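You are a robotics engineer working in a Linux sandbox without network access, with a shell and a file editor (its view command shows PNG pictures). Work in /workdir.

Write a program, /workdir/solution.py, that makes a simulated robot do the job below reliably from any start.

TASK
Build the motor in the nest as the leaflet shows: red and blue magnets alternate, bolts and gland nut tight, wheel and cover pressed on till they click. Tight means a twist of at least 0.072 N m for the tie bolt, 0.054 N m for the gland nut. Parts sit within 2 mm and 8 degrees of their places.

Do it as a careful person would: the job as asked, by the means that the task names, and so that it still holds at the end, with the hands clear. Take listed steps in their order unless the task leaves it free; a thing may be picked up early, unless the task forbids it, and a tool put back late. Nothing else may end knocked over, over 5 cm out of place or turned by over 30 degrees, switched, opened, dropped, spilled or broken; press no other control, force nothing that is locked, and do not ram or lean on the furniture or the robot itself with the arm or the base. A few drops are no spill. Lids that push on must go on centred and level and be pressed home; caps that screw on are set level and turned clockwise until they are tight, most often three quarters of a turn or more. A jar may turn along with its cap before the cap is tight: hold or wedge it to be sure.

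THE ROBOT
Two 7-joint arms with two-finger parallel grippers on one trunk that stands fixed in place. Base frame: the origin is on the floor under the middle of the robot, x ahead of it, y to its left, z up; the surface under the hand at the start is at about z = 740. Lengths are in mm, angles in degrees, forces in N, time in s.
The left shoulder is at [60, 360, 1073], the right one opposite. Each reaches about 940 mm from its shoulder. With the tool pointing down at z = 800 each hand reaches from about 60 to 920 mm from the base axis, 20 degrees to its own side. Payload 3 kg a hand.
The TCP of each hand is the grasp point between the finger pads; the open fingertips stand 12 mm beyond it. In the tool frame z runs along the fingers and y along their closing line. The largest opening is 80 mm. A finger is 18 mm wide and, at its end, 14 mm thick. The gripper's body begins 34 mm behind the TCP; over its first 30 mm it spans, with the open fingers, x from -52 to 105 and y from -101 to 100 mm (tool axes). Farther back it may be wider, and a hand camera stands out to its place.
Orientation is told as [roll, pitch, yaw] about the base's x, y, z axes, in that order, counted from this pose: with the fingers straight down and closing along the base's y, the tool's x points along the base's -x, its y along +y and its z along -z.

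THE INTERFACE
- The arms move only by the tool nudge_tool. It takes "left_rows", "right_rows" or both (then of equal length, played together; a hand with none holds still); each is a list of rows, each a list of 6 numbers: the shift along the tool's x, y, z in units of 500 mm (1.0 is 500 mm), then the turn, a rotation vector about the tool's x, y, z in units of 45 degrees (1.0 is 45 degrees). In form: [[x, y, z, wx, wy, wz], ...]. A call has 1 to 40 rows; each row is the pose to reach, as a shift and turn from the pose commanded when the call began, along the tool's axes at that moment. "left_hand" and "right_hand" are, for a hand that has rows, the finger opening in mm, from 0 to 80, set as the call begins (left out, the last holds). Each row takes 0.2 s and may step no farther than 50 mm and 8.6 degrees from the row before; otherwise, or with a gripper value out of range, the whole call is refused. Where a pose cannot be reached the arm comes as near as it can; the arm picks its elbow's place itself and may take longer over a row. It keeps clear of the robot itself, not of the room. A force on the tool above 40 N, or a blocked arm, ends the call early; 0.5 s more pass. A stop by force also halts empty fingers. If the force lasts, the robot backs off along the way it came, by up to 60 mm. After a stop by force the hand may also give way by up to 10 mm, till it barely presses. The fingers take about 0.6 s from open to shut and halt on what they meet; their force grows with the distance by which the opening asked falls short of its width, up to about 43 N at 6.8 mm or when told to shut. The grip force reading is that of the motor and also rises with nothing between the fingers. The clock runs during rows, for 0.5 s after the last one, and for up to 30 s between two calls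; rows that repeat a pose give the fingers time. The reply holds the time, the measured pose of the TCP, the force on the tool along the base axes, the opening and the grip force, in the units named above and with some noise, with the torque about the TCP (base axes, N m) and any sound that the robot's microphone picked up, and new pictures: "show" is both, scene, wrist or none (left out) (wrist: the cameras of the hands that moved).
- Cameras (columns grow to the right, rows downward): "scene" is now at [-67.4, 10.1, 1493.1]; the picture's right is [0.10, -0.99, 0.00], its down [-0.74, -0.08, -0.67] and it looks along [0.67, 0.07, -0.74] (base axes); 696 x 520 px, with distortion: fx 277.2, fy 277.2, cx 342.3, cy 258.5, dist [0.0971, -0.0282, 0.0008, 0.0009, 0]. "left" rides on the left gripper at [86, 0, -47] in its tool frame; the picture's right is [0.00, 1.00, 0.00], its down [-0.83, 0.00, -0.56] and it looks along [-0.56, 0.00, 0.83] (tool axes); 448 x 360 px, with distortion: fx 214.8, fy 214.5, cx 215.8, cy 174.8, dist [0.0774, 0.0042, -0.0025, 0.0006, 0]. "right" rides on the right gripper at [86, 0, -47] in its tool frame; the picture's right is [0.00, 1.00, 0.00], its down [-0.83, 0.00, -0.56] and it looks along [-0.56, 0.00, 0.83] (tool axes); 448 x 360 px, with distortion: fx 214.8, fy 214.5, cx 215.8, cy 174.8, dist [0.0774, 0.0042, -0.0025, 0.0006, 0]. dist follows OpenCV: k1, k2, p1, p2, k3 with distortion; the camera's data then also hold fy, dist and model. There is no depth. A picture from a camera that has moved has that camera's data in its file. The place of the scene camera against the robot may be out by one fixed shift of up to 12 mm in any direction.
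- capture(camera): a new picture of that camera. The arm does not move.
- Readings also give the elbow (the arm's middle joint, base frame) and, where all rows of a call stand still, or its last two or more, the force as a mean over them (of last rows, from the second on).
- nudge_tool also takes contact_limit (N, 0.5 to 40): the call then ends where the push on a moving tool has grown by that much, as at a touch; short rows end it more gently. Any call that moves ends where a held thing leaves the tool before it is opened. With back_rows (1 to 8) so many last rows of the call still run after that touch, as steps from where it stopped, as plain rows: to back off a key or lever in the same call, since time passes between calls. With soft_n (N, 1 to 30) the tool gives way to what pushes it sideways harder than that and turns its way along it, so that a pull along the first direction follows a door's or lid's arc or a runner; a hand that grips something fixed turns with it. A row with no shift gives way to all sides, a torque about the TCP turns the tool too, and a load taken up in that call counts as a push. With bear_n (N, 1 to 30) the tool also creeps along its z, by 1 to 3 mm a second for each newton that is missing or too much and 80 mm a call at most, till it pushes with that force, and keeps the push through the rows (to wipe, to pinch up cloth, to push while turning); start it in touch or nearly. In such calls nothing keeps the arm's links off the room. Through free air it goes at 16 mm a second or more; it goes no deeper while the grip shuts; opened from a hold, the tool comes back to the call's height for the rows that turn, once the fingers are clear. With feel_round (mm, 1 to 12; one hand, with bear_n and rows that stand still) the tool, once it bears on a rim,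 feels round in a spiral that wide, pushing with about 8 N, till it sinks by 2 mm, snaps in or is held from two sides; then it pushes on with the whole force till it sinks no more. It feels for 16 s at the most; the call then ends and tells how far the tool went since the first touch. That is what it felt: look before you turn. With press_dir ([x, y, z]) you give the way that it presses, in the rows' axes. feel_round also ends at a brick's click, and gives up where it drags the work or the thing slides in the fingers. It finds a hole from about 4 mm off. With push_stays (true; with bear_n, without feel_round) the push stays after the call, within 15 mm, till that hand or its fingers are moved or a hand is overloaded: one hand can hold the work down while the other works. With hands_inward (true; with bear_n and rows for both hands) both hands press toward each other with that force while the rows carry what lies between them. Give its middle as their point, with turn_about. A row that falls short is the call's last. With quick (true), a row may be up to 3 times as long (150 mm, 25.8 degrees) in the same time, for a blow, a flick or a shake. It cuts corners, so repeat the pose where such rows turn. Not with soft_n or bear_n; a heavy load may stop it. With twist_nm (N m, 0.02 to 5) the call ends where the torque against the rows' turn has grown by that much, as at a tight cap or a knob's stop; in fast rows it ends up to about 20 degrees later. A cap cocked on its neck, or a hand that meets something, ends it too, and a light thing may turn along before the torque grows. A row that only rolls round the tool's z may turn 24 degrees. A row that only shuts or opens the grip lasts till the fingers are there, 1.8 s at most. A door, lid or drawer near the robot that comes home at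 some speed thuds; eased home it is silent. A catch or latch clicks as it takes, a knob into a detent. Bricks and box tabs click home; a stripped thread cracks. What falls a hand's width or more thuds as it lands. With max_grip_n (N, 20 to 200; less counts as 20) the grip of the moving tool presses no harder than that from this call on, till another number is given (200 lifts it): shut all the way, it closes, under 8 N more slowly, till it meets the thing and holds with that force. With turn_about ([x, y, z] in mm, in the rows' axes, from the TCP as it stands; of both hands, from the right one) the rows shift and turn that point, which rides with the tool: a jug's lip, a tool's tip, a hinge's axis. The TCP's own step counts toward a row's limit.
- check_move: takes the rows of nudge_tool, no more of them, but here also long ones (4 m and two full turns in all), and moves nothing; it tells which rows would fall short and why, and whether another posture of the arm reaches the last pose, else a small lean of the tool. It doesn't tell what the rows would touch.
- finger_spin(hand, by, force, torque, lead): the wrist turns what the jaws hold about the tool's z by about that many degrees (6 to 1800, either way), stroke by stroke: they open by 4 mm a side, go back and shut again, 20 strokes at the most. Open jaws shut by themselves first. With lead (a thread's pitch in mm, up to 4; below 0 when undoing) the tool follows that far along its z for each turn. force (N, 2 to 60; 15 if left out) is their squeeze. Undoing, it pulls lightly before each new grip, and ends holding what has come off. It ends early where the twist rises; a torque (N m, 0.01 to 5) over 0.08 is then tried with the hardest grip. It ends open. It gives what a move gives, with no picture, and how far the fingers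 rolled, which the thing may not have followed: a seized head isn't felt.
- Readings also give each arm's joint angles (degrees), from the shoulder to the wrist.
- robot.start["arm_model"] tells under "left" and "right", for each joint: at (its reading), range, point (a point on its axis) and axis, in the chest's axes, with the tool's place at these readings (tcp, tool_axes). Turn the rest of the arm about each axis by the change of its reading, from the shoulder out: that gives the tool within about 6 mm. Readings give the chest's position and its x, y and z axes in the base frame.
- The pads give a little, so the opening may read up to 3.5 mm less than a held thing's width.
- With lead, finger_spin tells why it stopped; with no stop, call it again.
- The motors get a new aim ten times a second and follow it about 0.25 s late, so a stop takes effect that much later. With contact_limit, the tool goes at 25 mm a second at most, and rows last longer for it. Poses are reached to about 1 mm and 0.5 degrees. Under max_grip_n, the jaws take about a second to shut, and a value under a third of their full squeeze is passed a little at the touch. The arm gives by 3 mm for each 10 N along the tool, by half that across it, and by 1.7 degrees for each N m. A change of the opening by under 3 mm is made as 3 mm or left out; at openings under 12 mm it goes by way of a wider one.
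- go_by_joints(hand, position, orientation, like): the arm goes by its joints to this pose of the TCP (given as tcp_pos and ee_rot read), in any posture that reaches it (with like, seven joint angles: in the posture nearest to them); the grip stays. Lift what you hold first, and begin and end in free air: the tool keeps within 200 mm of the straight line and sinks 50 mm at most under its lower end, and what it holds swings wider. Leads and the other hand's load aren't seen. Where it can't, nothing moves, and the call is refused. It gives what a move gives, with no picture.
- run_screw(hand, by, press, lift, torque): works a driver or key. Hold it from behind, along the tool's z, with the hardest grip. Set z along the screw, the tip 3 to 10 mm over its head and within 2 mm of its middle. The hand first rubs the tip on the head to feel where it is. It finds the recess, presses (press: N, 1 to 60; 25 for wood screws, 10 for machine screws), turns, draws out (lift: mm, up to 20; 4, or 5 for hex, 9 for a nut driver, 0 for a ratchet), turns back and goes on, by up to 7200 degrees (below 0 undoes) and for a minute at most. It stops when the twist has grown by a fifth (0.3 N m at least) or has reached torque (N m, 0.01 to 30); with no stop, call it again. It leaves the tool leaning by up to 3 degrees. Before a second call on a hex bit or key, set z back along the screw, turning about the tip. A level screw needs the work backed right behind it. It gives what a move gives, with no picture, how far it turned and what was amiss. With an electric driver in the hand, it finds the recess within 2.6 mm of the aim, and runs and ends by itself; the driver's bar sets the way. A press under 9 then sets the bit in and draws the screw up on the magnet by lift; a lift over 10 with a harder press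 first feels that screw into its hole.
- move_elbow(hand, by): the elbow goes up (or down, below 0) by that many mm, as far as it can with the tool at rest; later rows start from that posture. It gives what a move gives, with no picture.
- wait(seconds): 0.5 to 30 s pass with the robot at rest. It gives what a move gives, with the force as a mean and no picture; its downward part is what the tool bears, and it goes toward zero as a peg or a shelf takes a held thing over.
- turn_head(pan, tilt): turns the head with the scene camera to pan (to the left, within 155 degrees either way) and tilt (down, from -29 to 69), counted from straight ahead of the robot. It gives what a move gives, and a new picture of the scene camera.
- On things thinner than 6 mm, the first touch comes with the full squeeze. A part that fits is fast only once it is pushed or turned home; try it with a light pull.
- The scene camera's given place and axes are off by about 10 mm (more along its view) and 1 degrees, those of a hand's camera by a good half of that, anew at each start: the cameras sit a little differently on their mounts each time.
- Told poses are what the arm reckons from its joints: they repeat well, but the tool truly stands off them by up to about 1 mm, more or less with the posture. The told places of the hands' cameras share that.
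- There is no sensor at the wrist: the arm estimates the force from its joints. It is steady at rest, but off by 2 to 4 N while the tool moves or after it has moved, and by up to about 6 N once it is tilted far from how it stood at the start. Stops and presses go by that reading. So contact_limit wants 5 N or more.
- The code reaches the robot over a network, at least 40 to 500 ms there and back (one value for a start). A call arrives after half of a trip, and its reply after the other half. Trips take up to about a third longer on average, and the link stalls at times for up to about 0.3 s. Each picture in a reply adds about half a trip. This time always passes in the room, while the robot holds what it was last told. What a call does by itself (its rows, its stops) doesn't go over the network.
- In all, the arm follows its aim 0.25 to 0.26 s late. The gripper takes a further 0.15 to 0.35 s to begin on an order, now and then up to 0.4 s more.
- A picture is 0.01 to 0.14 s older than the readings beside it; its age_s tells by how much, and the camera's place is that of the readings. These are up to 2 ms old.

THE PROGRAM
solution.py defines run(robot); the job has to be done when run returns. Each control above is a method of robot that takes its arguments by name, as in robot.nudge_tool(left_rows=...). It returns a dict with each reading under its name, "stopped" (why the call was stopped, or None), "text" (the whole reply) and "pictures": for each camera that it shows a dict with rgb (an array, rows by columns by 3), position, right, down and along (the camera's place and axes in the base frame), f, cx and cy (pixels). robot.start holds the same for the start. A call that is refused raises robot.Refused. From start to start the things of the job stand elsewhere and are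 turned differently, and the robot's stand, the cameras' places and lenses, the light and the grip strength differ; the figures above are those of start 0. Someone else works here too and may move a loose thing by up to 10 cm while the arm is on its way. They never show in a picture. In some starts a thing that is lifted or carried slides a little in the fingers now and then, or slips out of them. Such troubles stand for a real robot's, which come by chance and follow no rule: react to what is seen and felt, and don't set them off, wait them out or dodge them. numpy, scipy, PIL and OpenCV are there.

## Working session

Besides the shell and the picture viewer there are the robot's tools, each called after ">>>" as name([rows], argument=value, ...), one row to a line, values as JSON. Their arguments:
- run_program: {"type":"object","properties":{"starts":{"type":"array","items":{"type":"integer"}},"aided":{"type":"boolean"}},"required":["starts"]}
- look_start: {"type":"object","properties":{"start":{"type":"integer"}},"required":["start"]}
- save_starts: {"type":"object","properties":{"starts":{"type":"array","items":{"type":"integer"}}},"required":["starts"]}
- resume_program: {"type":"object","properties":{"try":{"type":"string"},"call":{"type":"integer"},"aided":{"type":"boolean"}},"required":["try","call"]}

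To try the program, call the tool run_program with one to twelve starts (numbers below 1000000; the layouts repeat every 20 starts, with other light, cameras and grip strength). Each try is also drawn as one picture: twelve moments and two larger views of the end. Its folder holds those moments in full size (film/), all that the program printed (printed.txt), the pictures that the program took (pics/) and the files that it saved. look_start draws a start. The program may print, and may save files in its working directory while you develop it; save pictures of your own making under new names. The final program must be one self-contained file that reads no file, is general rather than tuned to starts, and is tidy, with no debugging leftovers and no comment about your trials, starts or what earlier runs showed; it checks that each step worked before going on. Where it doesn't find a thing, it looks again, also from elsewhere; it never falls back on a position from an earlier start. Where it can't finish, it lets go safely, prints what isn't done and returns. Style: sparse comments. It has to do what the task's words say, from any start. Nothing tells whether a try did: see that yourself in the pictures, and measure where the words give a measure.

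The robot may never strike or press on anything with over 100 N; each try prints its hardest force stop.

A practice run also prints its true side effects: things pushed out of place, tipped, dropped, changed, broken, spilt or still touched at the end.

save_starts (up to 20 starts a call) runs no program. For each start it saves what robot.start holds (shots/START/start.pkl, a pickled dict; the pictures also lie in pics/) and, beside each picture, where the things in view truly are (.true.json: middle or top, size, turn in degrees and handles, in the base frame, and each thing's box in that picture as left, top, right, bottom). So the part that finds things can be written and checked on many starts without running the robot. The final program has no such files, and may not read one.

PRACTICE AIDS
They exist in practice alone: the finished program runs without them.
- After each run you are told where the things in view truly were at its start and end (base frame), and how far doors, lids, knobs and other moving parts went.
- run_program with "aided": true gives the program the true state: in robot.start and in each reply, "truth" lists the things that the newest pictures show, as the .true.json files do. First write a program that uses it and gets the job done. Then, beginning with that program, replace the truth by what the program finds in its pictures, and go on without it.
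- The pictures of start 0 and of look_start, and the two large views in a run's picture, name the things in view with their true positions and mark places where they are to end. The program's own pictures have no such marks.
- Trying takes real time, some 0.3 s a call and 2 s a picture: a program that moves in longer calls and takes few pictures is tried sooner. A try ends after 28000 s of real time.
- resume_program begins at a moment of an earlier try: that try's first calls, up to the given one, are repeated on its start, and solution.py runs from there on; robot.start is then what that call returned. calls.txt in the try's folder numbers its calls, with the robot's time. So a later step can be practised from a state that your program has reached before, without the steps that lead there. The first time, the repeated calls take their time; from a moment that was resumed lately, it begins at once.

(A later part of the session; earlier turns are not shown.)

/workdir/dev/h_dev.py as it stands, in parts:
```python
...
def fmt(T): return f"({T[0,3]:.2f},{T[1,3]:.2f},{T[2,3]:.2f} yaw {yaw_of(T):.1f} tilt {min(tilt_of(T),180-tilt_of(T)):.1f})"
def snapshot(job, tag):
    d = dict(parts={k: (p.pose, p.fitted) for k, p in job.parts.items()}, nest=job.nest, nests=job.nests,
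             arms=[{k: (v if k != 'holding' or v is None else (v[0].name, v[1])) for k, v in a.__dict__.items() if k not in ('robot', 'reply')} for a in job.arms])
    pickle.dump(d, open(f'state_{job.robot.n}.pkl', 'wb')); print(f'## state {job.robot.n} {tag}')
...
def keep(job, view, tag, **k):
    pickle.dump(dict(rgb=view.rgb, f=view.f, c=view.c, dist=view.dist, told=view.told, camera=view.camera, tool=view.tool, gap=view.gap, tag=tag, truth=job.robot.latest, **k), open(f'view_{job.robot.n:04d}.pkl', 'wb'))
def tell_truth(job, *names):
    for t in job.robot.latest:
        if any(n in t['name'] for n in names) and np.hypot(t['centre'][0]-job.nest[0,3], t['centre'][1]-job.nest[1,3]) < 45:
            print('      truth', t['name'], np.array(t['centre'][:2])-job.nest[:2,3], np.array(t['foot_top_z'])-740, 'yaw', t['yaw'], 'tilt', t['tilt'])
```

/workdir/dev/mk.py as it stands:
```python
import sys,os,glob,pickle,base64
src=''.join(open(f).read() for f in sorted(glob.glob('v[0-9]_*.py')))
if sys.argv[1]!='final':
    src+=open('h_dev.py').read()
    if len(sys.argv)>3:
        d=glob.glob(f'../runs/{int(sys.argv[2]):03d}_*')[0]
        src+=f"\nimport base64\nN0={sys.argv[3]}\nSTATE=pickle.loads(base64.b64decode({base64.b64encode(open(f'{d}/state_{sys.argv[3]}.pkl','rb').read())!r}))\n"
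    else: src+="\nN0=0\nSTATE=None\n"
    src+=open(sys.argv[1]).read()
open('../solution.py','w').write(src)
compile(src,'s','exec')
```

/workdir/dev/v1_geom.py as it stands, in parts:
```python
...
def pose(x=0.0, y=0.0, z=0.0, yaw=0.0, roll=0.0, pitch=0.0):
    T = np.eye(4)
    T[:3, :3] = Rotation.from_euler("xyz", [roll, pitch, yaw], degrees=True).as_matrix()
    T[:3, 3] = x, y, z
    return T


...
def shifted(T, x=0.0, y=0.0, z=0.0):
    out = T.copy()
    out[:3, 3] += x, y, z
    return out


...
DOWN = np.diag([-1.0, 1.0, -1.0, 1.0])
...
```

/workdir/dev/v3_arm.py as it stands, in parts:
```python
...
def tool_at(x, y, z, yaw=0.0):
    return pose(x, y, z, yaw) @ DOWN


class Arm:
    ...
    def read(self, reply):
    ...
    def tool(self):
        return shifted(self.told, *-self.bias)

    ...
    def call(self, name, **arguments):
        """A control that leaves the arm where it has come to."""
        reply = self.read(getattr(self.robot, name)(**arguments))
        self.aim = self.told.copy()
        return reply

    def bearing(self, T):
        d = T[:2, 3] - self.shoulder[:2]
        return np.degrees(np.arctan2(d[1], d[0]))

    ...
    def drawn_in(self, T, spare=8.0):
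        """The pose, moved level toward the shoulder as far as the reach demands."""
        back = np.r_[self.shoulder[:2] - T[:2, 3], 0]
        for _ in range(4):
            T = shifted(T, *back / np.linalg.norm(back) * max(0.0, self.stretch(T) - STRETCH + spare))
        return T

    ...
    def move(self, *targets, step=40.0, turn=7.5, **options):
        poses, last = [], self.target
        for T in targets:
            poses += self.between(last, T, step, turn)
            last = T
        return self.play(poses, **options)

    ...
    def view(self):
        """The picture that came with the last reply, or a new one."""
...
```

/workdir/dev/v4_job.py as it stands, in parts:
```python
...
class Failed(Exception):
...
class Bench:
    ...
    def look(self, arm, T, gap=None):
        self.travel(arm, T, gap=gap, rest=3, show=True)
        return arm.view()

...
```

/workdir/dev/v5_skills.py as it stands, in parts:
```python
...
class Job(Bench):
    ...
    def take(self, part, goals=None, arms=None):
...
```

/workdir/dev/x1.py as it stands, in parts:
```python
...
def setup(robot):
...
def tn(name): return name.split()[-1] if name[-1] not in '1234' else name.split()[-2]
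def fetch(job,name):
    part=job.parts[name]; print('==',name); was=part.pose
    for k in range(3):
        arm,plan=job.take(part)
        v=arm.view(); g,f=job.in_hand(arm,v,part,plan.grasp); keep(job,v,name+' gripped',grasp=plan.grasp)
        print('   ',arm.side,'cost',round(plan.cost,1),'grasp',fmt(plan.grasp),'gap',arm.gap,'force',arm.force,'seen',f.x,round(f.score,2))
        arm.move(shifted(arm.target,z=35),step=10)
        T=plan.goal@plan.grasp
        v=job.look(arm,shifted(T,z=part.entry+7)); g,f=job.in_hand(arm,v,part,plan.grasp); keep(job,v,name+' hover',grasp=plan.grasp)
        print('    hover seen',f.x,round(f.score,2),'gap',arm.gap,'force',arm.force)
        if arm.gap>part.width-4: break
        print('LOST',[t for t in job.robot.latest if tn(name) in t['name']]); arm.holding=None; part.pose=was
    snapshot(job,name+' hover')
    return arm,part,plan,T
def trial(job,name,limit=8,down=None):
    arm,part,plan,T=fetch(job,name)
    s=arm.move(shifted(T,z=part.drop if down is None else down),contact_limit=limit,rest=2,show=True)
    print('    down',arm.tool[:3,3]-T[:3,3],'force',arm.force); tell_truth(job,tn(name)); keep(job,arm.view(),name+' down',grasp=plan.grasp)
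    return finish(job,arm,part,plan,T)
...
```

```bash
cd /workdir; grep -v "sealed bearing \[0. 0.\] \[44\|^## state.*hover" runs/012_start16/printed.txt | cut -c1-200 | head -84
```

```text
left [ 1.8   6.9   0.27  0.39 -0.04  0.34  0.47 -0.09 -0.19  0.22] 0.8205226626768145 [0.23 0.2  0.27 0.05 0.07 0.08 0.03 0.03 0.12 0.1 ] [-0.26  0.28  0.11]
right [-2.07  4.76  7.26 -0.43  0.12 -0.12 -0.04 -1.01 -0.49 -0.28] 0.8002344080527137 [0.22 0.2  0.27 0.05 0.07 0.08 0.03 0.03 0.13 0.1 ] [ 0.89 -0.17  1.76]
## state 21 calibrated
== flange
    right cost 4.8 grasp (0.08,-0.02,16.32 yaw 90.1 tilt 0.2) gap 59.0 force [ 0.3  1.3 -0.1] seen [-0.56  0.21  0.48  0.01  0.15  0.04] 0.64
    hover seen [-0.87  0.28  0.94 -0.09  0.63  0.04] 0.62 gap 59.0 force [ 1.5  0.5 -1.1]
    down [ 0.62 -0.25  0.91] force [ 3.4  1.9 -0.5]
      truth front flange [0. 0.] [37. 51.] yaw -90.0 tilt 0
    after [-0.61  0.54  0.75  0.04] 0.72
      truth front flange [0. 0.] [37. 51.] yaw -90.0 tilt 0
## state 31 flange done
== front bearing
    left cost 4.7 grasp (0.18,0.14,15.30 yaw -14.9 tilt 0.1) gap 24.1 force [ 0.8 -0.8 -0.8] seen [-2.2   0.47  1.51 -0.22 -2.67 -0.  ] 0.71
    hover seen [-1.68  0.5   0.69  0.05 -1.38  0.  ] 0.7 gap 24.1 force [ 2.1 -1.7 -1. ]
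   [39 nudge_tool] stopped in row 3 (left hand): the force on the tool changed by as much as was asked; the commanded pose now lies on the row's line, as far along as the tool got
    down [-0.31  0.35  5.1 ] force [ 1.7 -0.7 -0.7]
      truth sealed bearing [1. 0.] [49. 58.] yaw -120.0 tilt 0
    after [ 0.34 -0.14  0.08  0.  ] 0.72
## state 41 front bearing done
== rotor
    left cost 5.2 grasp (0.21,0.39,94.34 yaw -119.9 tilt 0.1) gap 9.4 force [ 1.6 -2.1  0.4] seen [ 0.32  0.28  0.31  0.11 -0.41  0.02] 0.65
   [47 nudge_tool] stopped in row 4 (left hand): the held thing left the tool; the commanded pose is now the measured one
left arm on its way: stopped in row 4 (left hand): the held thing left the tool; the commanded pose is now the measured one
    hover seen [-0.01 -0.06 -0.04  0.05  0.15  0.03] 0.09 gap 0.0 force [ 0.9 -0.9 -0.5]
LOST [{'name': 'slotted rotor', 'centre': [791.0, 55.0, 757.0], 'size': [33.0, 33.0, 115.0], 'yaw': -161.0, 'tilt': 90, 'foot_top_z': [736.0, 777.0]}]
    left cost 5.2 grasp (0.39,0.35,93.48 yaw -120.2 tilt 0.1) gap 0.0 force [ 0.4 -1.  -0.5] seen [ 0.1   0.1  -0.16 -0.1   0.27 -0.01] 0.07
    hover seen [-0.24 -0.14 -0.27  0.09  0.09 -0.02] 0.1 gap 0.0 force [0.6 0.9 0.6]
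LOST [{'name': 'slotted rotor', 'centre': [722.0, 31.0, 757.0], 'size': [33.0, 33.0, 115.0], 'yaw': 19.0, 'tilt': 90, 'foot_top_z': [734.0, 779.0]}]
    left cost 5.3 grasp (-0.26,-0.35,94.36 yaw -119.9 tilt 0.2) gap 0.0 force [ 1.3 -1.3 -1.3] seen [ 0.02  0.07  0.05 -0.08 -0.06 -0.02] 0.07
    hover seen [-0.11  0.24  0.21 -0.35 -0.42  0.1 ] 0.13 gap 0.0 force [ 1.3  0.1 -0.9]
LOST [{'name': 'slotted rotor', 'centre': [722.0, 31.0, 757.0], 'size': [33.0, 33.0, 115.0], 'yaw': 19.0, 'tilt': 90, 'foot_top_z': [734.0, 779.0]}]
    down [-0.1   0.43  0.63] force [ 0.5 -1.9 -0.6]
    after [ 0.13  0.08 -1.62 -0.58] 0.23
## state 62 rotor done
== blue magnet 1
    right cost 10.2 grasp (0.13,0.07,32.06 yaw 90.0 tilt 0.1) gap 11.2 force [ 1.3  0.8 -0.2] seen [ 0.09 -0.31  0.38  0.2   1.5  -0.01] 0.53
    hover seen [-0.65  0.16 -0.61 -0.08 -0.45 -0.02] 0.72 gap 11.2 force [ 1.2  0.8 -1.9]
    down [ 0.68 -0.15 10.99] force [ 1.5  0.8 -0.5]
      truth blue magnet [11. -1.] [69. 98.] yaw -180.0 tilt 0
    after [ 0.04 -0.14 -1.2  -0.87] 0.0
## state 72 blue magnet 1 done
== blue magnet 2
    right cost 11.2 grasp (-0.58,-0.88,32.32 yaw 89.7 tilt 0.0) gap 11.2 force [ 2.   2.1 -0.2] seen [-0.05 -0.16  0.39 -0.04  1.32  0.1 ] 0.54
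    hover seen [ 0.02  0.66  0.36 -0.54 -0.23 -0.02] 0.71 gap 10.8 force [ 1.5  0.7 -1.2]
    down [-0.12  0.36 10.21] force [ 1.3  0.8 -1.4]
      truth blue magnet [-13.   1.] [67. 97.] yaw 179.0 tilt 0
    after [ 0.07 -0.17 -1.32  0.12] 0.0
## state 81 blue magnet 2 done
== red magnet 1
    right cost 9.6 grasp (0.37,-0.21,32.18 yaw 90.2 tilt 0.2) gap 11.2 force [ 0.   1.5 -2. ] seen [-0.1   0.39 -0.65 -0.32  1.55  0.02] 0.46
    hover seen [-0.02  0.    0.46  0.05 -0.26  0.01] 0.68 gap 11.2 force [ 0.1  0.3 -1. ]
    down [-0.43 -0.18 10.51] force [ 2.3  1.5 -1.3]
      truth red magnet [ 0. 10.] [67. 97.] yaw -90.0 tilt 0
    after [-0.06 -0.38 -3.99 -1.29] 0.0
      truth red magnet [ 0. 11.] [52. 81.] yaw -90.0 tilt 0
## state 90 red magnet 1 done
== red magnet 2
    right cost 9.6 grasp (-0.04,0.08,31.50 yaw 90.0 tilt 0.0) gap 11.2 force [ 1.2  1.2 -1.3] seen [-0.04 -0.26  0.24  0.04  2.09  0.06] 0.52
    hover seen [-0.23  0.25  0.23 -0.25 -0.31  0.07] 0.65 gap 11.2 force [ 0.9  1.  -2.6]
    down [ 0.41 -0.51 10.14] force [ 0.2  1.1 -0.8]
      truth red magnet [ 0. 11.] [52. 81.] yaw -90.0 tilt 0
      truth red magnet [  0. -13.] [69. 98.] yaw -91.0 tilt 0
    after [ 0.15 -0.15 -0.7   0.45] 0.0
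      truth red magnet [ 0. 11.] [52. 81.] yaw -90.0 tilt 0
      truth red magnet [ 20. -25.] [48. 52.] yaw -116.0 tilt 90
## state 99 red magnet 2 done
== balance ring
    left cost 6.3 grasp (0.24,0.01,16.76 yaw -14.9 tilt 0.1) gap 14.8 force [ 0.  -2.4  3. ] seen [-0.2   0.48  0.24 -0.16 -1.12  0.  ] 0.53
   [106 nudge_tool] heard: thud | stopped in row 11 (left hand): the held thing left the tool; the commanded pose is now the measured one
left arm on its way: stopped in row 11 (left hand): the held thing left the tool; the commanded pose is now the measured one
    hover seen [ 0.04  0.12  0.03 -0.01  0.12  0.  ] 0.15 gap 0.0 force [ 0.8 -1.4 -1.9]
LOST [{'name': 'sealed bearing', 'centre': [570.0, -50.0, 788.0], 'size': [26.0, 26.0, 8.0], 'yaw': -120.0, 'tilt': 0, 'foot_top_z': [784.0, 792.0]}, {'name': 'sealed bearing', 'centre': [650.0, 219.0
    left cost 6.3 grasp (0.96,-0.24,16.12 yaw -15.0 tilt 0.1) gap 7.6 force [2.3 0.8 0.2] seen [-0.29  0.14  0.12 -0.05  0.71  0.01] 0.19
   [111 nudge_tool] stopped in row 3 (left hand): the force on the tool passed its limit at 55 N (the readings are from after the stop); the commanded pose is now the measured one
   [112 nudge_tool] stopped in row 2 (left hand): the force on the tool passed its limit at 50 N (the readings are from after the stop); the commanded pose is now the measured one
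left arm on its way: stopped in row 2 (left hand): the force on the tool passed its limit at 50 N (the readings are from after the stop); the commanded pose is now the measured one
    hover seen [-0.58  0.33 -0.49 -0.05  0.06  0.01] 0.17 gap 0.0 force [-1.1  0.2  0.4]
LOST [{'name': 'sealed bearing', 'centre': [570.0, -50.0, 788.0], 'size': [26.0, 26.0, 8.0], 'yaw': -120.0, 'tilt': 0, 'foot_top_z': [784.0, 792.0]}, {'name': 'sealed bearing', 'centre': [650.0, 219.0
    left cost 6.3 grasp (0.23,-0.34,15.05 yaw -15.2 tilt 0.4) gap 7.6 force [ 0.2 -1.8  0.7] seen [ 0.02 -0.11  0.23  0.02  1.04 -0.  ] 0.18
   [117 nudge_tool] stopped in row 4 (left hand): the force on the tool passed its limit at 54 N (the readings are from after the stop); the commanded pose is now the measured one
   [118 nudge_tool] stopped in row 2 (left hand): the force on the tool passed its limit at 40 N (the readings are from after the stop); the commanded pose is now the measured one
left arm on its way: stopped in row 2 (left hand): the force on the tool passed its limit at 40 N (the readings are from after the stop); the commanded pose is now the measured one
    hover seen [-0.44 -0.06  0.31 -0.03  0.91 -0.  ] 0.21 gap 7.6 force [ 6.1 -2.2 -3.1]
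LOST [{'name': 'sealed bearing', 'centre': [570.0, -50.0, 788.0], 'size': [26.0, 26.0, 8.0], 'yaw': -120.0, 'tilt': 0, 'foot_top_z': [784.0, 792.0]}, {'name': 'sealed bearing', 'centre': [650.0, 219.0
```

```bash
cd /workdir/dev
python3 - <<'E'
s=open('x1.py').read()
s=s.replace('''        print('LOST',[t for t in job.robot.latest if tn(name) in t['name']]); arm.holding=None; part.pose=was
''','''        arm.holding=None; at=arm.tool; print('LOST',name,'at',fmt(at),'from',fmt(was))
        for k in range(2):
            v=job.look(arm,arm.drawn_in(tool_at(*at[:2,3],980,arm.bearing(at)-90*k*arm.sign)@pose(-40)),80); keep(job,v,name+' lost')
            print([(t['centre'],t['yaw'],t['tilt']) for t in job.robot.latest if t['name'].endswith(' '+tn(name))])
        snapshot(job,'lost'); raise Failed('lost')
''')
open('x1.py','w').write(s)
s=open('h_dev.py').read()
s=s.replace("if any(n in t['name'] for n in names)","if any(t['name'].endswith(' '+n) for n in names)")
open('h_dev.py','w').write(s)
E
cat > x2.py <<'E'
def run(robot):
  try:
    job=setup(robot)
    for k in list(job.parts)[:16]: trial(job,k)
    part=job.parts['driver']
    arm,plan=job.take(part,[job.nest@pose(0,0,130)],[job.arms[1]])
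    v=arm.view(); keep(job,v,'driver gripped',grasp=plan.grasp); print(fmt(plan.grasp),fmt(arm.tool),arm.gap,arm.force)
    arm.move(shifted(arm.target,z=80),step=10,rest=2,show=True); keep(job,arm.view(),'driver up'); print(arm.gap,arm.force)
    T=job.nests['right']@pose(23.5,-23.5,117)@pose(z=176)@DOWN
    job.look(arm,shifted(T,z=35)); keep(job,arm.view(),'driver hover')
    snapshot(job,'driver hover')
    arm.move(shifted(T,z=-40),contact_limit=6,rest=2,show=True); print('touch',arm.tool[:3,3]-T[:3,3],arm.force)
    arm.move(shifted(arm.target,z=6),rest=2)
    snapshot(job,'driver over')
    o=arm.call('run_screw',hand='right',by=3600,press=10,lift=4,torque=0.3); print(o['text'][-700:]); print(fmt(arm.tool))
    keep(job,arm.view(),'screwed'); tell_truth(job,'bolt')
  except Failed as e: print(e)
E
cat x1.py x2.py > x.py; python3 mk.py x.py
```

```text
(no output)
```

>>> run_program(starts=[36,56,76,96], aided=true)

```text
start 36: the program ran to its end; ended at 522 s after 184 calls; force stops 0; side effects: bm tools power is still touched; picture: runs/013_start36/film.png
truly, at the start (base frame, mm): front flange middle [412.0, 68.0, 747.0], turned -48.0 degrees; wound stator middle [430.0, -134.0, 766.0], turned 120.0 degrees; rear shield middle [508.0, 291.0, 752.0], turned -47.0 degrees; slotted rotor middle [725.0, 112.0, 797.0], turned 91.0 degrees; sealed bearing middle [650.0, 161.0, 761.0], turned -90.0 degrees; sealed bearing middle [650.0, 219.0, 761.0], turned -90.0 degrees; balance ring middle [650.0, 277.0, 761.0], turned -90.0 degrees; preload washer middle [650.0, 335.0, 758.0], turned -90.0 degrees; red magnet middle [520.0, -166.0, 759.0], turned -90.0 degrees; blue magnet middle [520.0, -238.0, 759.0], turned -90.0 degrees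; red magnet middle [520.0, -202.0, 759.0], turned -90.0 degrees; blue magnet middle [520.0, -274.0, 759.0], turned -90.0 degrees; hall board middle [535.0, -360.0, 761.0], turned -90.0 degrees; tie bolt middle [675.0, -141.0, 779.0], turned -90.0 degrees; tie bolt middle [675.0, -177.0, 779.0], turned -90.0 degrees; tie bolt middle [675.0, -213.0, 779.0], turned -90.0 degrees
truly, at the end (base frame, mm): front flange middle [570.0, -50.0, 784.0], turned -91.0 degrees; wound stator middle [568.0, -49.0, 814.0], turned -91.0 degrees; rear shield middle [570.0, -50.0, 849.0], turned -92.0 degrees; slotted rotor middle [570.0, -50.0, 809.0], turned 89.0 degrees; preload washer middle [570.0, -50.0, 846.0], turned -137.0 degrees; hall board middle [535.0, -360.0, 761.0], turned -90.0 degrees; tie bolt middle [594.0, -27.0, 822.0], turned -76.0 degrees; tie bolt middle [731.0, 28.0, 743.0], turned -134.0 degrees; tie bolt middle [577.0, -57.0, 856.0], turned -62.0 degrees; tie bolt middle [593.0, -74.0, 819.0], turned 79.0 degrees; encoder wheel middle [610.0, -397.0, 745.0], turned 138.0 degrees; encoder cover middle [451.0, -458.0, 756.0], turned 88.0 degrees; gland nut middle [323.0, -277.0, 748.0], turned 49.0 degrees; electric cross screwdriver middle [591.0, -73.0, 1004.0], turned -88.0 degrees; way bar (green end pushed in: it drives in; red: o middle [587.0, -74.0, 953.0], slid to 5.0 (shut -5.0, open 5.0); electric cross screwdriver shaft middle [593.0, -74.0, 900.0], turned to -1638.3 degrees (shut 0.0, open 360.0)
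truly, parts that move: way bar (green end pushed in: it drives in; red: o slides from -5 (shut) to 5 (open) mm: 5 at the start, 5 to 5 on the way, 5 at the end; electric cross screwdriver shaft turns from 0 (shut) to 360 (open) degrees: -1638.3 at the start, -1638.3 to -1638.3 on the way, -1638.3 at the end
-0.03  0.13 -0.26  0.  ] 0.37
      truth tie bolt [24. 24.] [ 47. 117.] yaw -75.0 tilt 0
      truth tie bolt [ 7. -6.] [111. 120.] yaw -61.0 tilt 90
## state 165 bolt 3 done
== bolt 4
    right cost 5.1 grasp (0.03,0.15,75.42 yaw 45.1 tilt 0.0) gap 7.8 force [-0.2 -0.7  2.3] seen [0.06 0.16 0.11 0.2  0.   0.  ] 0.22
    hover seen [-0.05  0.65  1.64  0.36 -0.3   0.  ] 0.69 gap 7.8 force [ 0.4 -2.   1.5]
## state 171 bolt 4 hover
   [172 nudge_tool] stopped in row 4 (right hand): the force on the tool changed by as much as was asked; the commanded pose now lies on the row's line, as far along as the tool got
    down [ 0.63  0.22 10.17] force [-1.3 -0.5  3. ]
      truth tie bolt [24. 24.] [ 47. 117.] yaw -75.0 tilt 0
      truth tie bolt [ 7. -7.] [111. 120.] yaw -61.0 tilt 90
      truth tie bolt [ 23. -24.] [ 56. 126.] yaw -105.0 tilt 0
    after [-0.19  0.29  0.86 -0.  ] 0.4
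      truth tie bolt [24. 24.] [ 47. 117.] yaw -75.0 tilt 0
      truth tie bolt [ 7. -7.] [111. 120.] yaw -61.0 tilt 90
      truth tie bolt [ 23. -23.] [ 47. 117.] yaw -105.0 tilt 0
## state 174 bolt 4 done
(0.04,0.37,175.89 yaw 0.2 tilt 0.3) (669.49,-356.83,943.28 yaw 0.3 tilt 0.3) 41.9 [-1.5 -0.4  2.6]
41.9 [-0.8 -0.8 -2.9]
## state 180 driver hover
   [181 nudge_tool] stopped in row 1 (right hand): the force on the tool changed by as much as was asked; the commanded pose now lies on the row's line, as far along as the tool got
touch [-0.08 -0.01 21.46] [ 0.2 -1.  -1.3]
## state 182 driver over
   [183 run_screw] heard: click | turned: 0.0 | stopped: the twist has grown
-0.3]
left_contact_force: [-0.8, -1.3, -0.3]
left_moment: [0.19, -0.25, -0.11]
left_finger_gap: 72.3
left_grip_force: 0.1
left_joint angles: [-38.9, -57.7, 27.6, 159.0, 23.7, 76.5, -29.4]
left_elbow: [-93.2, 186.9, 1304.1]
right_tcp_pos: [591.8, -73.1, 1049.2]
right_ee_rot: [-0.3, -0.4, 1.6]
right_contact_force: [-1.4, -0.6, -5.1]
right_moment: [0.13, 0.18, 0.07]
right_finger_gap: 41.9
right_grip_force: 35.6
right_joint angles: [8.7, 11.3, 21.0, 108.2, -5.1, 61.1, 30.1]
right_elbow: [191.1, -310.1, 1368.1]
chest position: [0.2, 0.1, 1073.0]
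chest axes: [[1.0, 0.0, -0.0001], [0.0, 1.0, 0.0], [0.0001, 0.0, 1.0]]
head pan, tilt: [-8.2, 50.1]
heard: click
turned: 0.0
stopped: the twist has grown
(591.85,-72.56,1048.22 yaw 1.6 tilt 0.5)
      truth tie bolt [24. 23.] [ 47. 117.] yaw -76.0 tilt 0
      truth tie bolt [ 7. -7.] [111. 121.] yaw -62.0 tilt 90
      truth tie bolt [ 23. -24.] [ 44. 114.] yaw 79.0 tilt 0

start 56: the program ran to its end; ended at 499 s after 184 calls; force stops 0; side effects: bm tools power is still touched; picture: runs/013_start56/film.png
truly, at the start (base frame, mm): front flange middle [412.0, 68.0, 747.0], turned -48.0 degrees; wound stator middle [429.0, -134.0, 766.0], turned 120.0 degrees; rear shield middle [508.0, 291.0, 752.0], turned -47.0 degrees; slotted rotor middle [725.0, 112.0, 797.0], turned 91.0 degrees; sealed bearing middle [650.0, 161.0, 761.0], turned -90.0 degrees; sealed bearing middle [650.0, 219.0, 761.0], turned -90.0 degrees; balance ring middle [650.0, 277.0, 761.0], turned -90.0 degrees; preload washer middle [650.0, 335.0, 758.0], turned -90.0 degrees; red magnet middle [520.0, -166.0, 759.0], turned -90.0 degrees; blue magnet middle [520.0, -238.0, 759.0], turned -90.0 degrees; red magnet middle [520.0, -202.0, 759.0], turned -90.0 degrees; blue magnet middle [520.0, -274.0, 759.0], turned -90.0 degrees; hall board middle [535.0, -360.0, 761.0], turned -90.0 degrees; tie bolt middle [675.0, -141.0, 779.0], turned -90.0 degrees; tie bolt middle [675.0, -177.0, 779.0], turned -90.0 degrees; tie bolt middle [675.0, -213.0, 779.0], turned -90.0 degrees
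truly, at the end (base frame, mm): front flange middle [570.0, -50.0, 784.0], turned -91.0 degrees; wound stator middle [532.0, 63.0, 768.0], turned -177.0 degrees; rear shield middle [480.0, 204.0, 770.0], turned 12.0 degrees; slotted rotor middle [720.0, -132.0, 757.0], turned -131.0 degrees; sealed bearing middle [570.0, -50.0, 788.0], turned -105.0 degrees; sealed bearing middle [560.0, 16.0, 753.0], turned -163.0 degrees; balance ring middle [557.0, 3.0, 761.0], turned -155.0 degrees; preload washer middle [535.0, 75.0, 758.0], turned 165.0 degrees; red magnet middle [574.0, 69.0, 742.0], turned 86.0 degrees; blue magnet middle [700.0, -45.0, 742.0], turned 3.0 degrees; red magnet middle [506.0, -123.0, 742.0], turned 92.0 degrees; blue magnet middle [487.0, -18.0, 742.0], turned -131.0 degrees; hall board middle [535.0, -360.0, 761.0], turned -90.0 degrees; tie bolt middle [788.0, 334.0, 743.0], turned 129.0 degrees; tie bolt middle [443.0, -51.0, 743.0], turned 149.0 degrees; tie bolt middle [546.0, -73.0, 822.0], turned -75.0 degrees
 -0.23  5.54] force [0.2 0.9 1.5]
      truth tie bolt [-21.  19.] [ 52. 123.] yaw -77.0 tilt 9
    after [ 0.1   0.17  1.57 -0.  ] 0.32
## state 156 bolt 2 done
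== bolt 3
    right cost 4.1 grasp (-0.15,-0.09,75.25 yaw 15.0 tilt 0.1) gap 7.7 force [0.6 1.6 0.5] seen [-0.41  0.11  0.09 -0.46 -0.38 -0.  ] 0.26
    hover seen [-0.61  0.28  0.31 -0.23 -2.31 -0.01] 0.65 gap 7.7 force [1.4 1.1 0.3]
## state 162 bolt 3 hover
    down [-0.23  0.42  5.64] force [0.6 1.3 1.5]
      truth tie bolt [-24. -24.] [ 52. 123.] yaw -75.0 tilt 1
    after [ 0.27 -0.28  1.53 -0.  ] 0.63
      truth tie bolt [-23. -24.] [ 47. 117.] yaw -74.0 tilt 0
## state 165 bolt 3 done
== bolt 4
    right cost 5.1 grasp (0.36,-0.00,75.40 yaw 45.1 tilt 0.2) gap 8.0 force [0.4 0.8 1. ] seen [ 0.38 -0.35  1.26 -0.84 -0.   -0.  ] 0.41
    hover seen [-0.32  0.46  1.72 -0.32 -2.08 -0.  ] 0.72 gap 8.0 force [0.5 1.  0.3]
## state 171 bolt 4 hover
    down [ 0.47 -0.09  5.61] force [0.4 0.7 1.2]
      truth tie bolt [-23. -24.] [ 47. 117.] yaw -74.0 tilt 0
    after [ 0.35 -0.02  1.86  0.  ] 0.7
      truth tie bolt [-23. -24.] [ 47. 117.] yaw -74.0 tilt 0
      truth tie bolt [ 24. -24.] [ 47. 117.] yaw -105.0 tilt 0
## state 174 bolt 4 done
(-0.27,-0.04,175.95 yaw 0.1 tilt 0.1) (669.85,-357.03,944.05 yaw 0.1 tilt 0.1) 42.0 [0.8 1.5 0.6]
42.0 [ 0.5  1.4 -3.7]
## state 180 driver hover
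   [181 nudge_tool] stopped in row 1 (right hand): the force on the tool changed by as much as was asked; the commanded pose now lies on the row's line, as far along as the tool got
touch [ 0.42  0.67 20.34] [ 0.   0.5 -2.2]
## state 182 driver over
   [183 run_screw] heard: click | turned: 0.0 | stopped: the twist has grown
0.2]
left_contact_force: [0.6, -1.4, 1.4]
left_moment: [0.2, 0.04, -0.01]
left_finger_gap: 71.4
left_grip_force: 0.1
left_joint angles: [-37.4, -57.2, 26.7, 159.3, 22.8, 76.1, -28.2]
left_elbow: [-96.8, 193.0, 1306.0]
right_tcp_pos: [591.3, -72.3, 1050.2]
right_ee_rot: [-0.4, -0.3, 1.6]
right_contact_force: [-0.1, 1.8, -4.4]
right_moment: [-0.26, -0.01, 0.26]
right_finger_gap: 42.0
right_grip_force: 28.2
right_joint angles: [-22.3, 17.7, 55.6, 107.6, -16.9, 63.1, 38.2]
right_elbow: [215.9, -350.2, 1360.2]
chest position: [0.2, -0.0, 1073.0]
chest axes: [[1.0, 0.0, -0.0001], [0.0, 1.0, 0.0], [0.0001, 0.0, 1.0]]
head pan, tilt: [-9.3, 50.2]
heard: click
turned: 0.0
stopped: the twist has grown
(591.54,-72.16,1049.04 yaw 1.6 tilt 0.5)
      truth tie bolt [-24. -23.] [ 47. 117.] yaw -75.0 tilt 0

start 76: the program ran to its end; ended at 304 s after 107 calls; force stops 0; side effects: none; picture: runs/013_start76/film.png
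truly, at the start (base frame, mm): front flange middle [412.0, 68.0, 747.0], turned -48.0 degrees; wound stator middle [430.0, -134.0, 766.0], turned 120.0 degrees; rear shield middle [508.0, 291.0, 752.0], turned -47.0 degrees; slotted rotor middle [725.0, 112.0, 797.0], turned 91.0 degrees; sealed bearing middle [650.0, 161.0, 761.0], turned -90.0 degrees; sealed bearing middle [650.0, 219.0, 761.0], turned -90.0 degrees; balance ring middle [650.0, 277.0, 761.0], turned -90.0 degrees; preload washer middle [650.0, 335.0, 758.0], turned -90.0 degrees; red magnet middle [520.0, -166.0, 759.0], turned -90.0 degrees; blue magnet middle [520.0, -238.0, 759.0], turned -90.0 degrees; red magnet middle [520.0, -202.0, 759.0], turned -90.0 degrees; blue magnet middle [520.0, -274.0, 759.0], turned -90.0 degrees; hall board middle [535.0, -360.0, 761.0], turned -90.0 degrees; tie bolt middle [675.0, -141.0, 779.0], turned -90.0 degrees; tie bolt middle [675.0, -177.0, 779.0], turned -90.0 degrees; tie bolt middle [675.0, -213.0, 779.0], turned -90.0 degrees
truly, at the end (base frame, mm): front flange middle [570.0, -50.0, 784.0], turned -90.0 degrees; wound stator middle [376.0, 46.0, 770.0], turned 107.0 degrees; rear shield middle [508.0, 291.0, 752.0], turned -47.0 degrees; slotted rotor middle [570.0, -50.0, 809.0], turned 93.0 degrees; sealed bearing middle [570.0, -50.0, 788.0], turned -102.0 degrees; sealed bearing middle [650.0, 219.0, 761.0], turned -90.0 degrees; balance ring middle [570.0, -49.0, 859.0], turned -117.0 degrees; preload washer middle [650.0, 335.0, 758.0], turned -90.0 degrees; red magnet middle [695.0, 32.0, 746.0], turned -31.0 degrees; red magnet middle [570.0, -60.0, 843.0], turned -90.0 degrees; blue magnet middle [558.0, -50.0, 814.0], turned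 -177.0 degrees; hall board middle [535.0, -360.0, 761.0], turned -90.0 degrees; tie bolt middle [675.0, -141.0, 779.0], turned -90.0 degrees; tie bolt middle [675.0, -177.0, 779.0], turned -90.0 degrees; encoder wheel middle [610.0, -397.0, 745.0], turned 138.0 degrees; encoder cover middle [451.0, -458.0, 756.0], turned 88.0 degrees
truly, parts that move: way bar (green end pushed in: it drives in; red: o slides from -5 (shut) to 5 (open) mm: 5 at the start, 5 to 5 on the way, 5 at the end; electric cross screwdriver shaft turns from 0 (shut) to 360 (open) degrees: 0 at the start, 0 to 0 on the way, 0 at the end
  1.] [59. 88.] yaw -177.0 tilt 0
      truth blue magnet [-12.   0.] [59. 88.] yaw -177.0 tilt 0
## state 78 red magnet 1 done
== red magnet 2
    right cost 9.6 grasp (0.12,-0.38,31.66 yaw 89.8 tilt 0.0) gap 11.2 force [-0.6 -1.   1.9] seen [ 0.12 -0.22  0.38  0.2  -0.06 -0.03] 0.54
    hover seen [ 0.57 -0.26  0.17  0.36  0.2  -0.01] 0.69 gap 11.2 force [ 0.7  0.  -0.3]
## state 84 red magnet 2 hover
   [85 nudge_tool] stopped in row 1 (right hand): the force on the tool changed by as much as was asked; the commanded pose now lies on the row's line, as far along as the tool got
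    down [-0.05 -0.3  29.82] force [ 0.9 -0.5  2. ]
      truth blue magnet [11.  1.] [59. 88.] yaw -177.0 tilt 0
      truth red magnet [  0. -12.] [ 89. 119.] yaw -90.0 tilt 2
      truth blue magnet [-12.   0.] [59. 88.] yaw -177.0 tilt 0
    after [0.07 0.04 0.24 0.01] 0.51
      truth blue magnet [11.  1.] [59. 88.] yaw -177.0 tilt 0
      truth red magnet [ 0. -9.] [ 88. 118.] yaw -90.0 tilt 13
      truth blue magnet [-12.   0.] [59. 88.] yaw -177.0 tilt 0
## state 87 red magnet 2 done
== balance ring
    left cost 6.3 grasp (0.65,0.21,16.66 yaw -15.0 tilt 0.2) gap 15.0 force [ 1.1 -0.2  4.5] seen [-0.44  0.3   0.12 -0.08 -0.37  0.01] 0.7
    hover seen [-0.68  0.24  0.41  0.12 -0.77  0.  ] 0.67 gap 14.9 force [ 0.7 -0.5  0.9]
## state 94 balance ring hover
   [95 nudge_tool] stopped in row 2 (left hand): the force on the tool changed by as much as was asked; the commanded pose now lies on the row's line, as far along as the tool got
    down [-0.03 -0.83 28.8 ] force [0.8 0.1 3. ]
      truth balance ring [ 0. -1.] [117. 126.] yaw -115.0 tilt 0
    after [ 0.25  0.01  0.15 -0.  ] 0.49
      truth balance ring [0. 1.] [109. 130.] yaw -117.0 tilt 18
## state 97 balance ring done
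== stator
    right cost 11.6 grasp (0.48,-0.00,52.75 yaw 179.8 tilt 0.2) gap 59.5 force [-1.9 -1.6  1.9] seen [ 0.5  -0.08  0.4  -0.06 -0.21  0.08] 0.59
   [104 nudge_tool] heard: thud | stopped in row 6 (right hand): the held thing left the tool; the commanded pose is now the measured one
right arm on its way: stopped in row 6 (right hand): the held thing left the tool; the commanded pose is now the measured one
    hover seen [-0.42  0.01  0.13 -0.06  0.11 -0.04] 0.14 gap 0.0 force [-1.4 -0.9  0.8]
LOST stator at (430.35,-133.72,950.74 yaw 33.4 tilt 0.4) from (430.00,-134.00,740.00 yaw -150.0 tilt 0.0)
[([376.0, 46.0, 770.0], 107.0, 90)]
[([376.0, 46.0, 770.0], 107.0, 90)]
## state 107 lost
lost

start 96: the program ran to its end; ended at 388 s after 130 calls; force stops 1, the hardest at 40 N; side effects: none; picture: runs/013_start96/film.png
truly, at the start (base frame, mm): front flange middle [412.0, 68.0, 747.0], turned -48.0 degrees; wound stator middle [430.0, -134.0, 766.0], turned 120.0 degrees; rear shield middle [508.0, 291.0, 752.0], turned -47.0 degrees; slotted rotor middle [725.0, 112.0, 797.0], turned 91.0 degrees; sealed bearing middle [650.0, 161.0, 761.0], turned -90.0 degrees; sealed bearing middle [650.0, 219.0, 761.0], turned -90.0 degrees; balance ring middle [650.0, 277.0, 761.0], turned -90.0 degrees; preload washer middle [650.0, 335.0, 758.0], turned -90.0 degrees; red magnet middle [520.0, -166.0, 759.0], turned -90.0 degrees; blue magnet middle [520.0, -238.0, 759.0], turned -90.0 degrees; red magnet middle [520.0, -202.0, 759.0], turned -90.0 degrees; blue magnet middle [520.0, -274.0, 759.0], turned -90.0 degrees; hall board middle [535.0, -360.0, 761.0], turned -90.0 degrees; tie bolt middle [675.0, -141.0, 779.0], turned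 -90.0 degrees; tie bolt middle [675.0, -177.0, 779.0], turned -90.0 degrees; tie bolt middle [675.0, -213.0, 779.0], turned -90.0 degrees
truly, at the end (base frame, mm): front flange middle [570.0, -50.0, 784.0], turned -90.0 degrees; wound stator middle [568.0, -50.0, 814.0], turned -90.0 degrees; rear shield middle [508.0, 291.0, 752.0], turned -47.0 degrees; slotted rotor middle [570.0, -50.0, 809.0], turned 90.0 degrees; sealed bearing middle [570.0, -50.0, 841.0], turned -120.0 degrees; balance ring middle [570.0, -50.0, 833.0], turned -113.0 degrees; preload washer middle [613.0, 225.0, 741.0], turned 131.0 degrees; hall board middle [535.0, -360.0, 761.0], turned -90.0 degrees; tie bolt middle [675.0, -141.0, 779.0], turned -90.0 degrees; tie bolt middle [675.0, -177.0, 779.0], turned -90.0 degrees; tie bolt middle [675.0, -213.0, 779.0], turned -90.0 degrees; tie bolt middle [675.0, -249.0, 779.0], turned -90.0 degrees; encoder wheel middle [610.0, -397.0, 745.0], turned 138.0 degrees; encoder cover middle [451.0, -458.0, 756.0], turned 88.0 degrees; gland nut middle [323.0, -277.0, 748.0], turned 49.0 degrees; electric cross screwdriver middle [669.0, -357.0, 899.0], turned -90.0 degrees
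truly, parts that move: way bar (green end pushed in: it drives in; red: o slides from -5 (shut) to 5 (open) mm: 5 at the start, 5 to 5 on the way, 5 at the end; electric cross screwdriver shaft turns from 0 (shut) to 360 (open) degrees: 0 at the start, 0 to 0 on the way, 0 at the end
r arm so far: 59 N
   [114 nudge_tool] hardest press of base, trunk or arm so far: 59 N
   [115 nudge_tool] hardest press of base, trunk or arm so far: 59 N
   [116 nudge_tool] hardest press of base, trunk or arm so far: 59 N
   [117 nudge_tool] hardest press of base, trunk or arm so far: 59 N
    left cost 4.5 grasp (0.26,-0.36,13.88 yaw -15.0 tilt 0.1) gap 24.2 force [-0.2 -0.1  1.1] seen [-1.24 -0.08  1.38 -0.28  1.13  0.  ] 0.56
   [118 nudge_tool] hardest press of base, trunk or arm so far: 59 N
   [119 nudge_tool] hardest press of base, trunk or arm so far: 59 N
    hover seen [-1.74  0.03  2.23  0.08 -1.61  0.  ] 0.76 gap 24.2 force [0.5 0.2 0.9]
## state 119 rear bearing hover
   [120 nudge_tool] hardest press of base, trunk or arm so far: 59 N
    down [0.18 0.06 1.43] force [0.7 1.1 0.8]
      truth sealed bearing [0. 0.] [44. 52.] yaw -106.0 tilt 0
      truth sealed bearing [0. 0.] [ 98. 107.] yaw -120.0 tilt 1
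   [121 nudge_tool] hardest press of base, trunk or arm so far: 59 N
   [122 nudge_tool] hardest press of base, trunk or arm so far: 59 N
    after [0.24 0.58 0.06 0.  ] 0.81
      truth sealed bearing [0. 0.] [44. 52.] yaw -106.0 tilt 0
      truth sealed bearing [0. 0.] [ 97. 105.] yaw -120.0 tilt 0
## state 122 rear bearing done
== washer
   [123 nudge_tool] hardest press of base, trunk or arm so far: 59 N
   [124 nudge_tool] hardest press of base, trunk or arm so far: 59 N
   [125 nudge_tool] hardest press of base, trunk or arm so far: 59 N
   [126 nudge_tool] hardest press of base, trunk or arm so far: 59 N
    left cost 4.5 grasp (0.03,-0.22,8.90 yaw 0.1 tilt 0.1) gap 22.7 force [2.  1.1 1.2] seen [-0.39  0.23  0.72 -0.16  1.94  0.  ] 0.73
   [127 nudge_tool] hardest press of base, trunk or arm so far: 59 N
   [128 nudge_tool] heard: thud | hardest press of base, trunk or arm so far: 59 N | stopped in row 9 (left hand): the held thing left the tool; the commanded pose is now the measured one
left arm on its way: stopped in row 9 (left hand): the held thing left the tool; the commanded pose is now the measured one
    hover seen [ 0.11 -0.05  0.21 -0.   -0.08 -0.  ] 0.45 gap 0.0 force [1.7 0.2 0. ]
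LOST washer at (618.64,180.52,883.11 yaw -18.3 tilt 0.3) from (650.00,335.00,757.00 yaw -0.0 tilt 0.0)
   [129 nudge_tool] hardest press of base, trunk or arm so far: 59 N
[([613.0, 225.0, 741.0], 131.0, 180)]
   [130 nudge_tool] hardest press of base, trunk or arm so far: 59 N
[([613.0, 225.0, 741.0], 131.0, 180)]
## state 130 lost
lost
```

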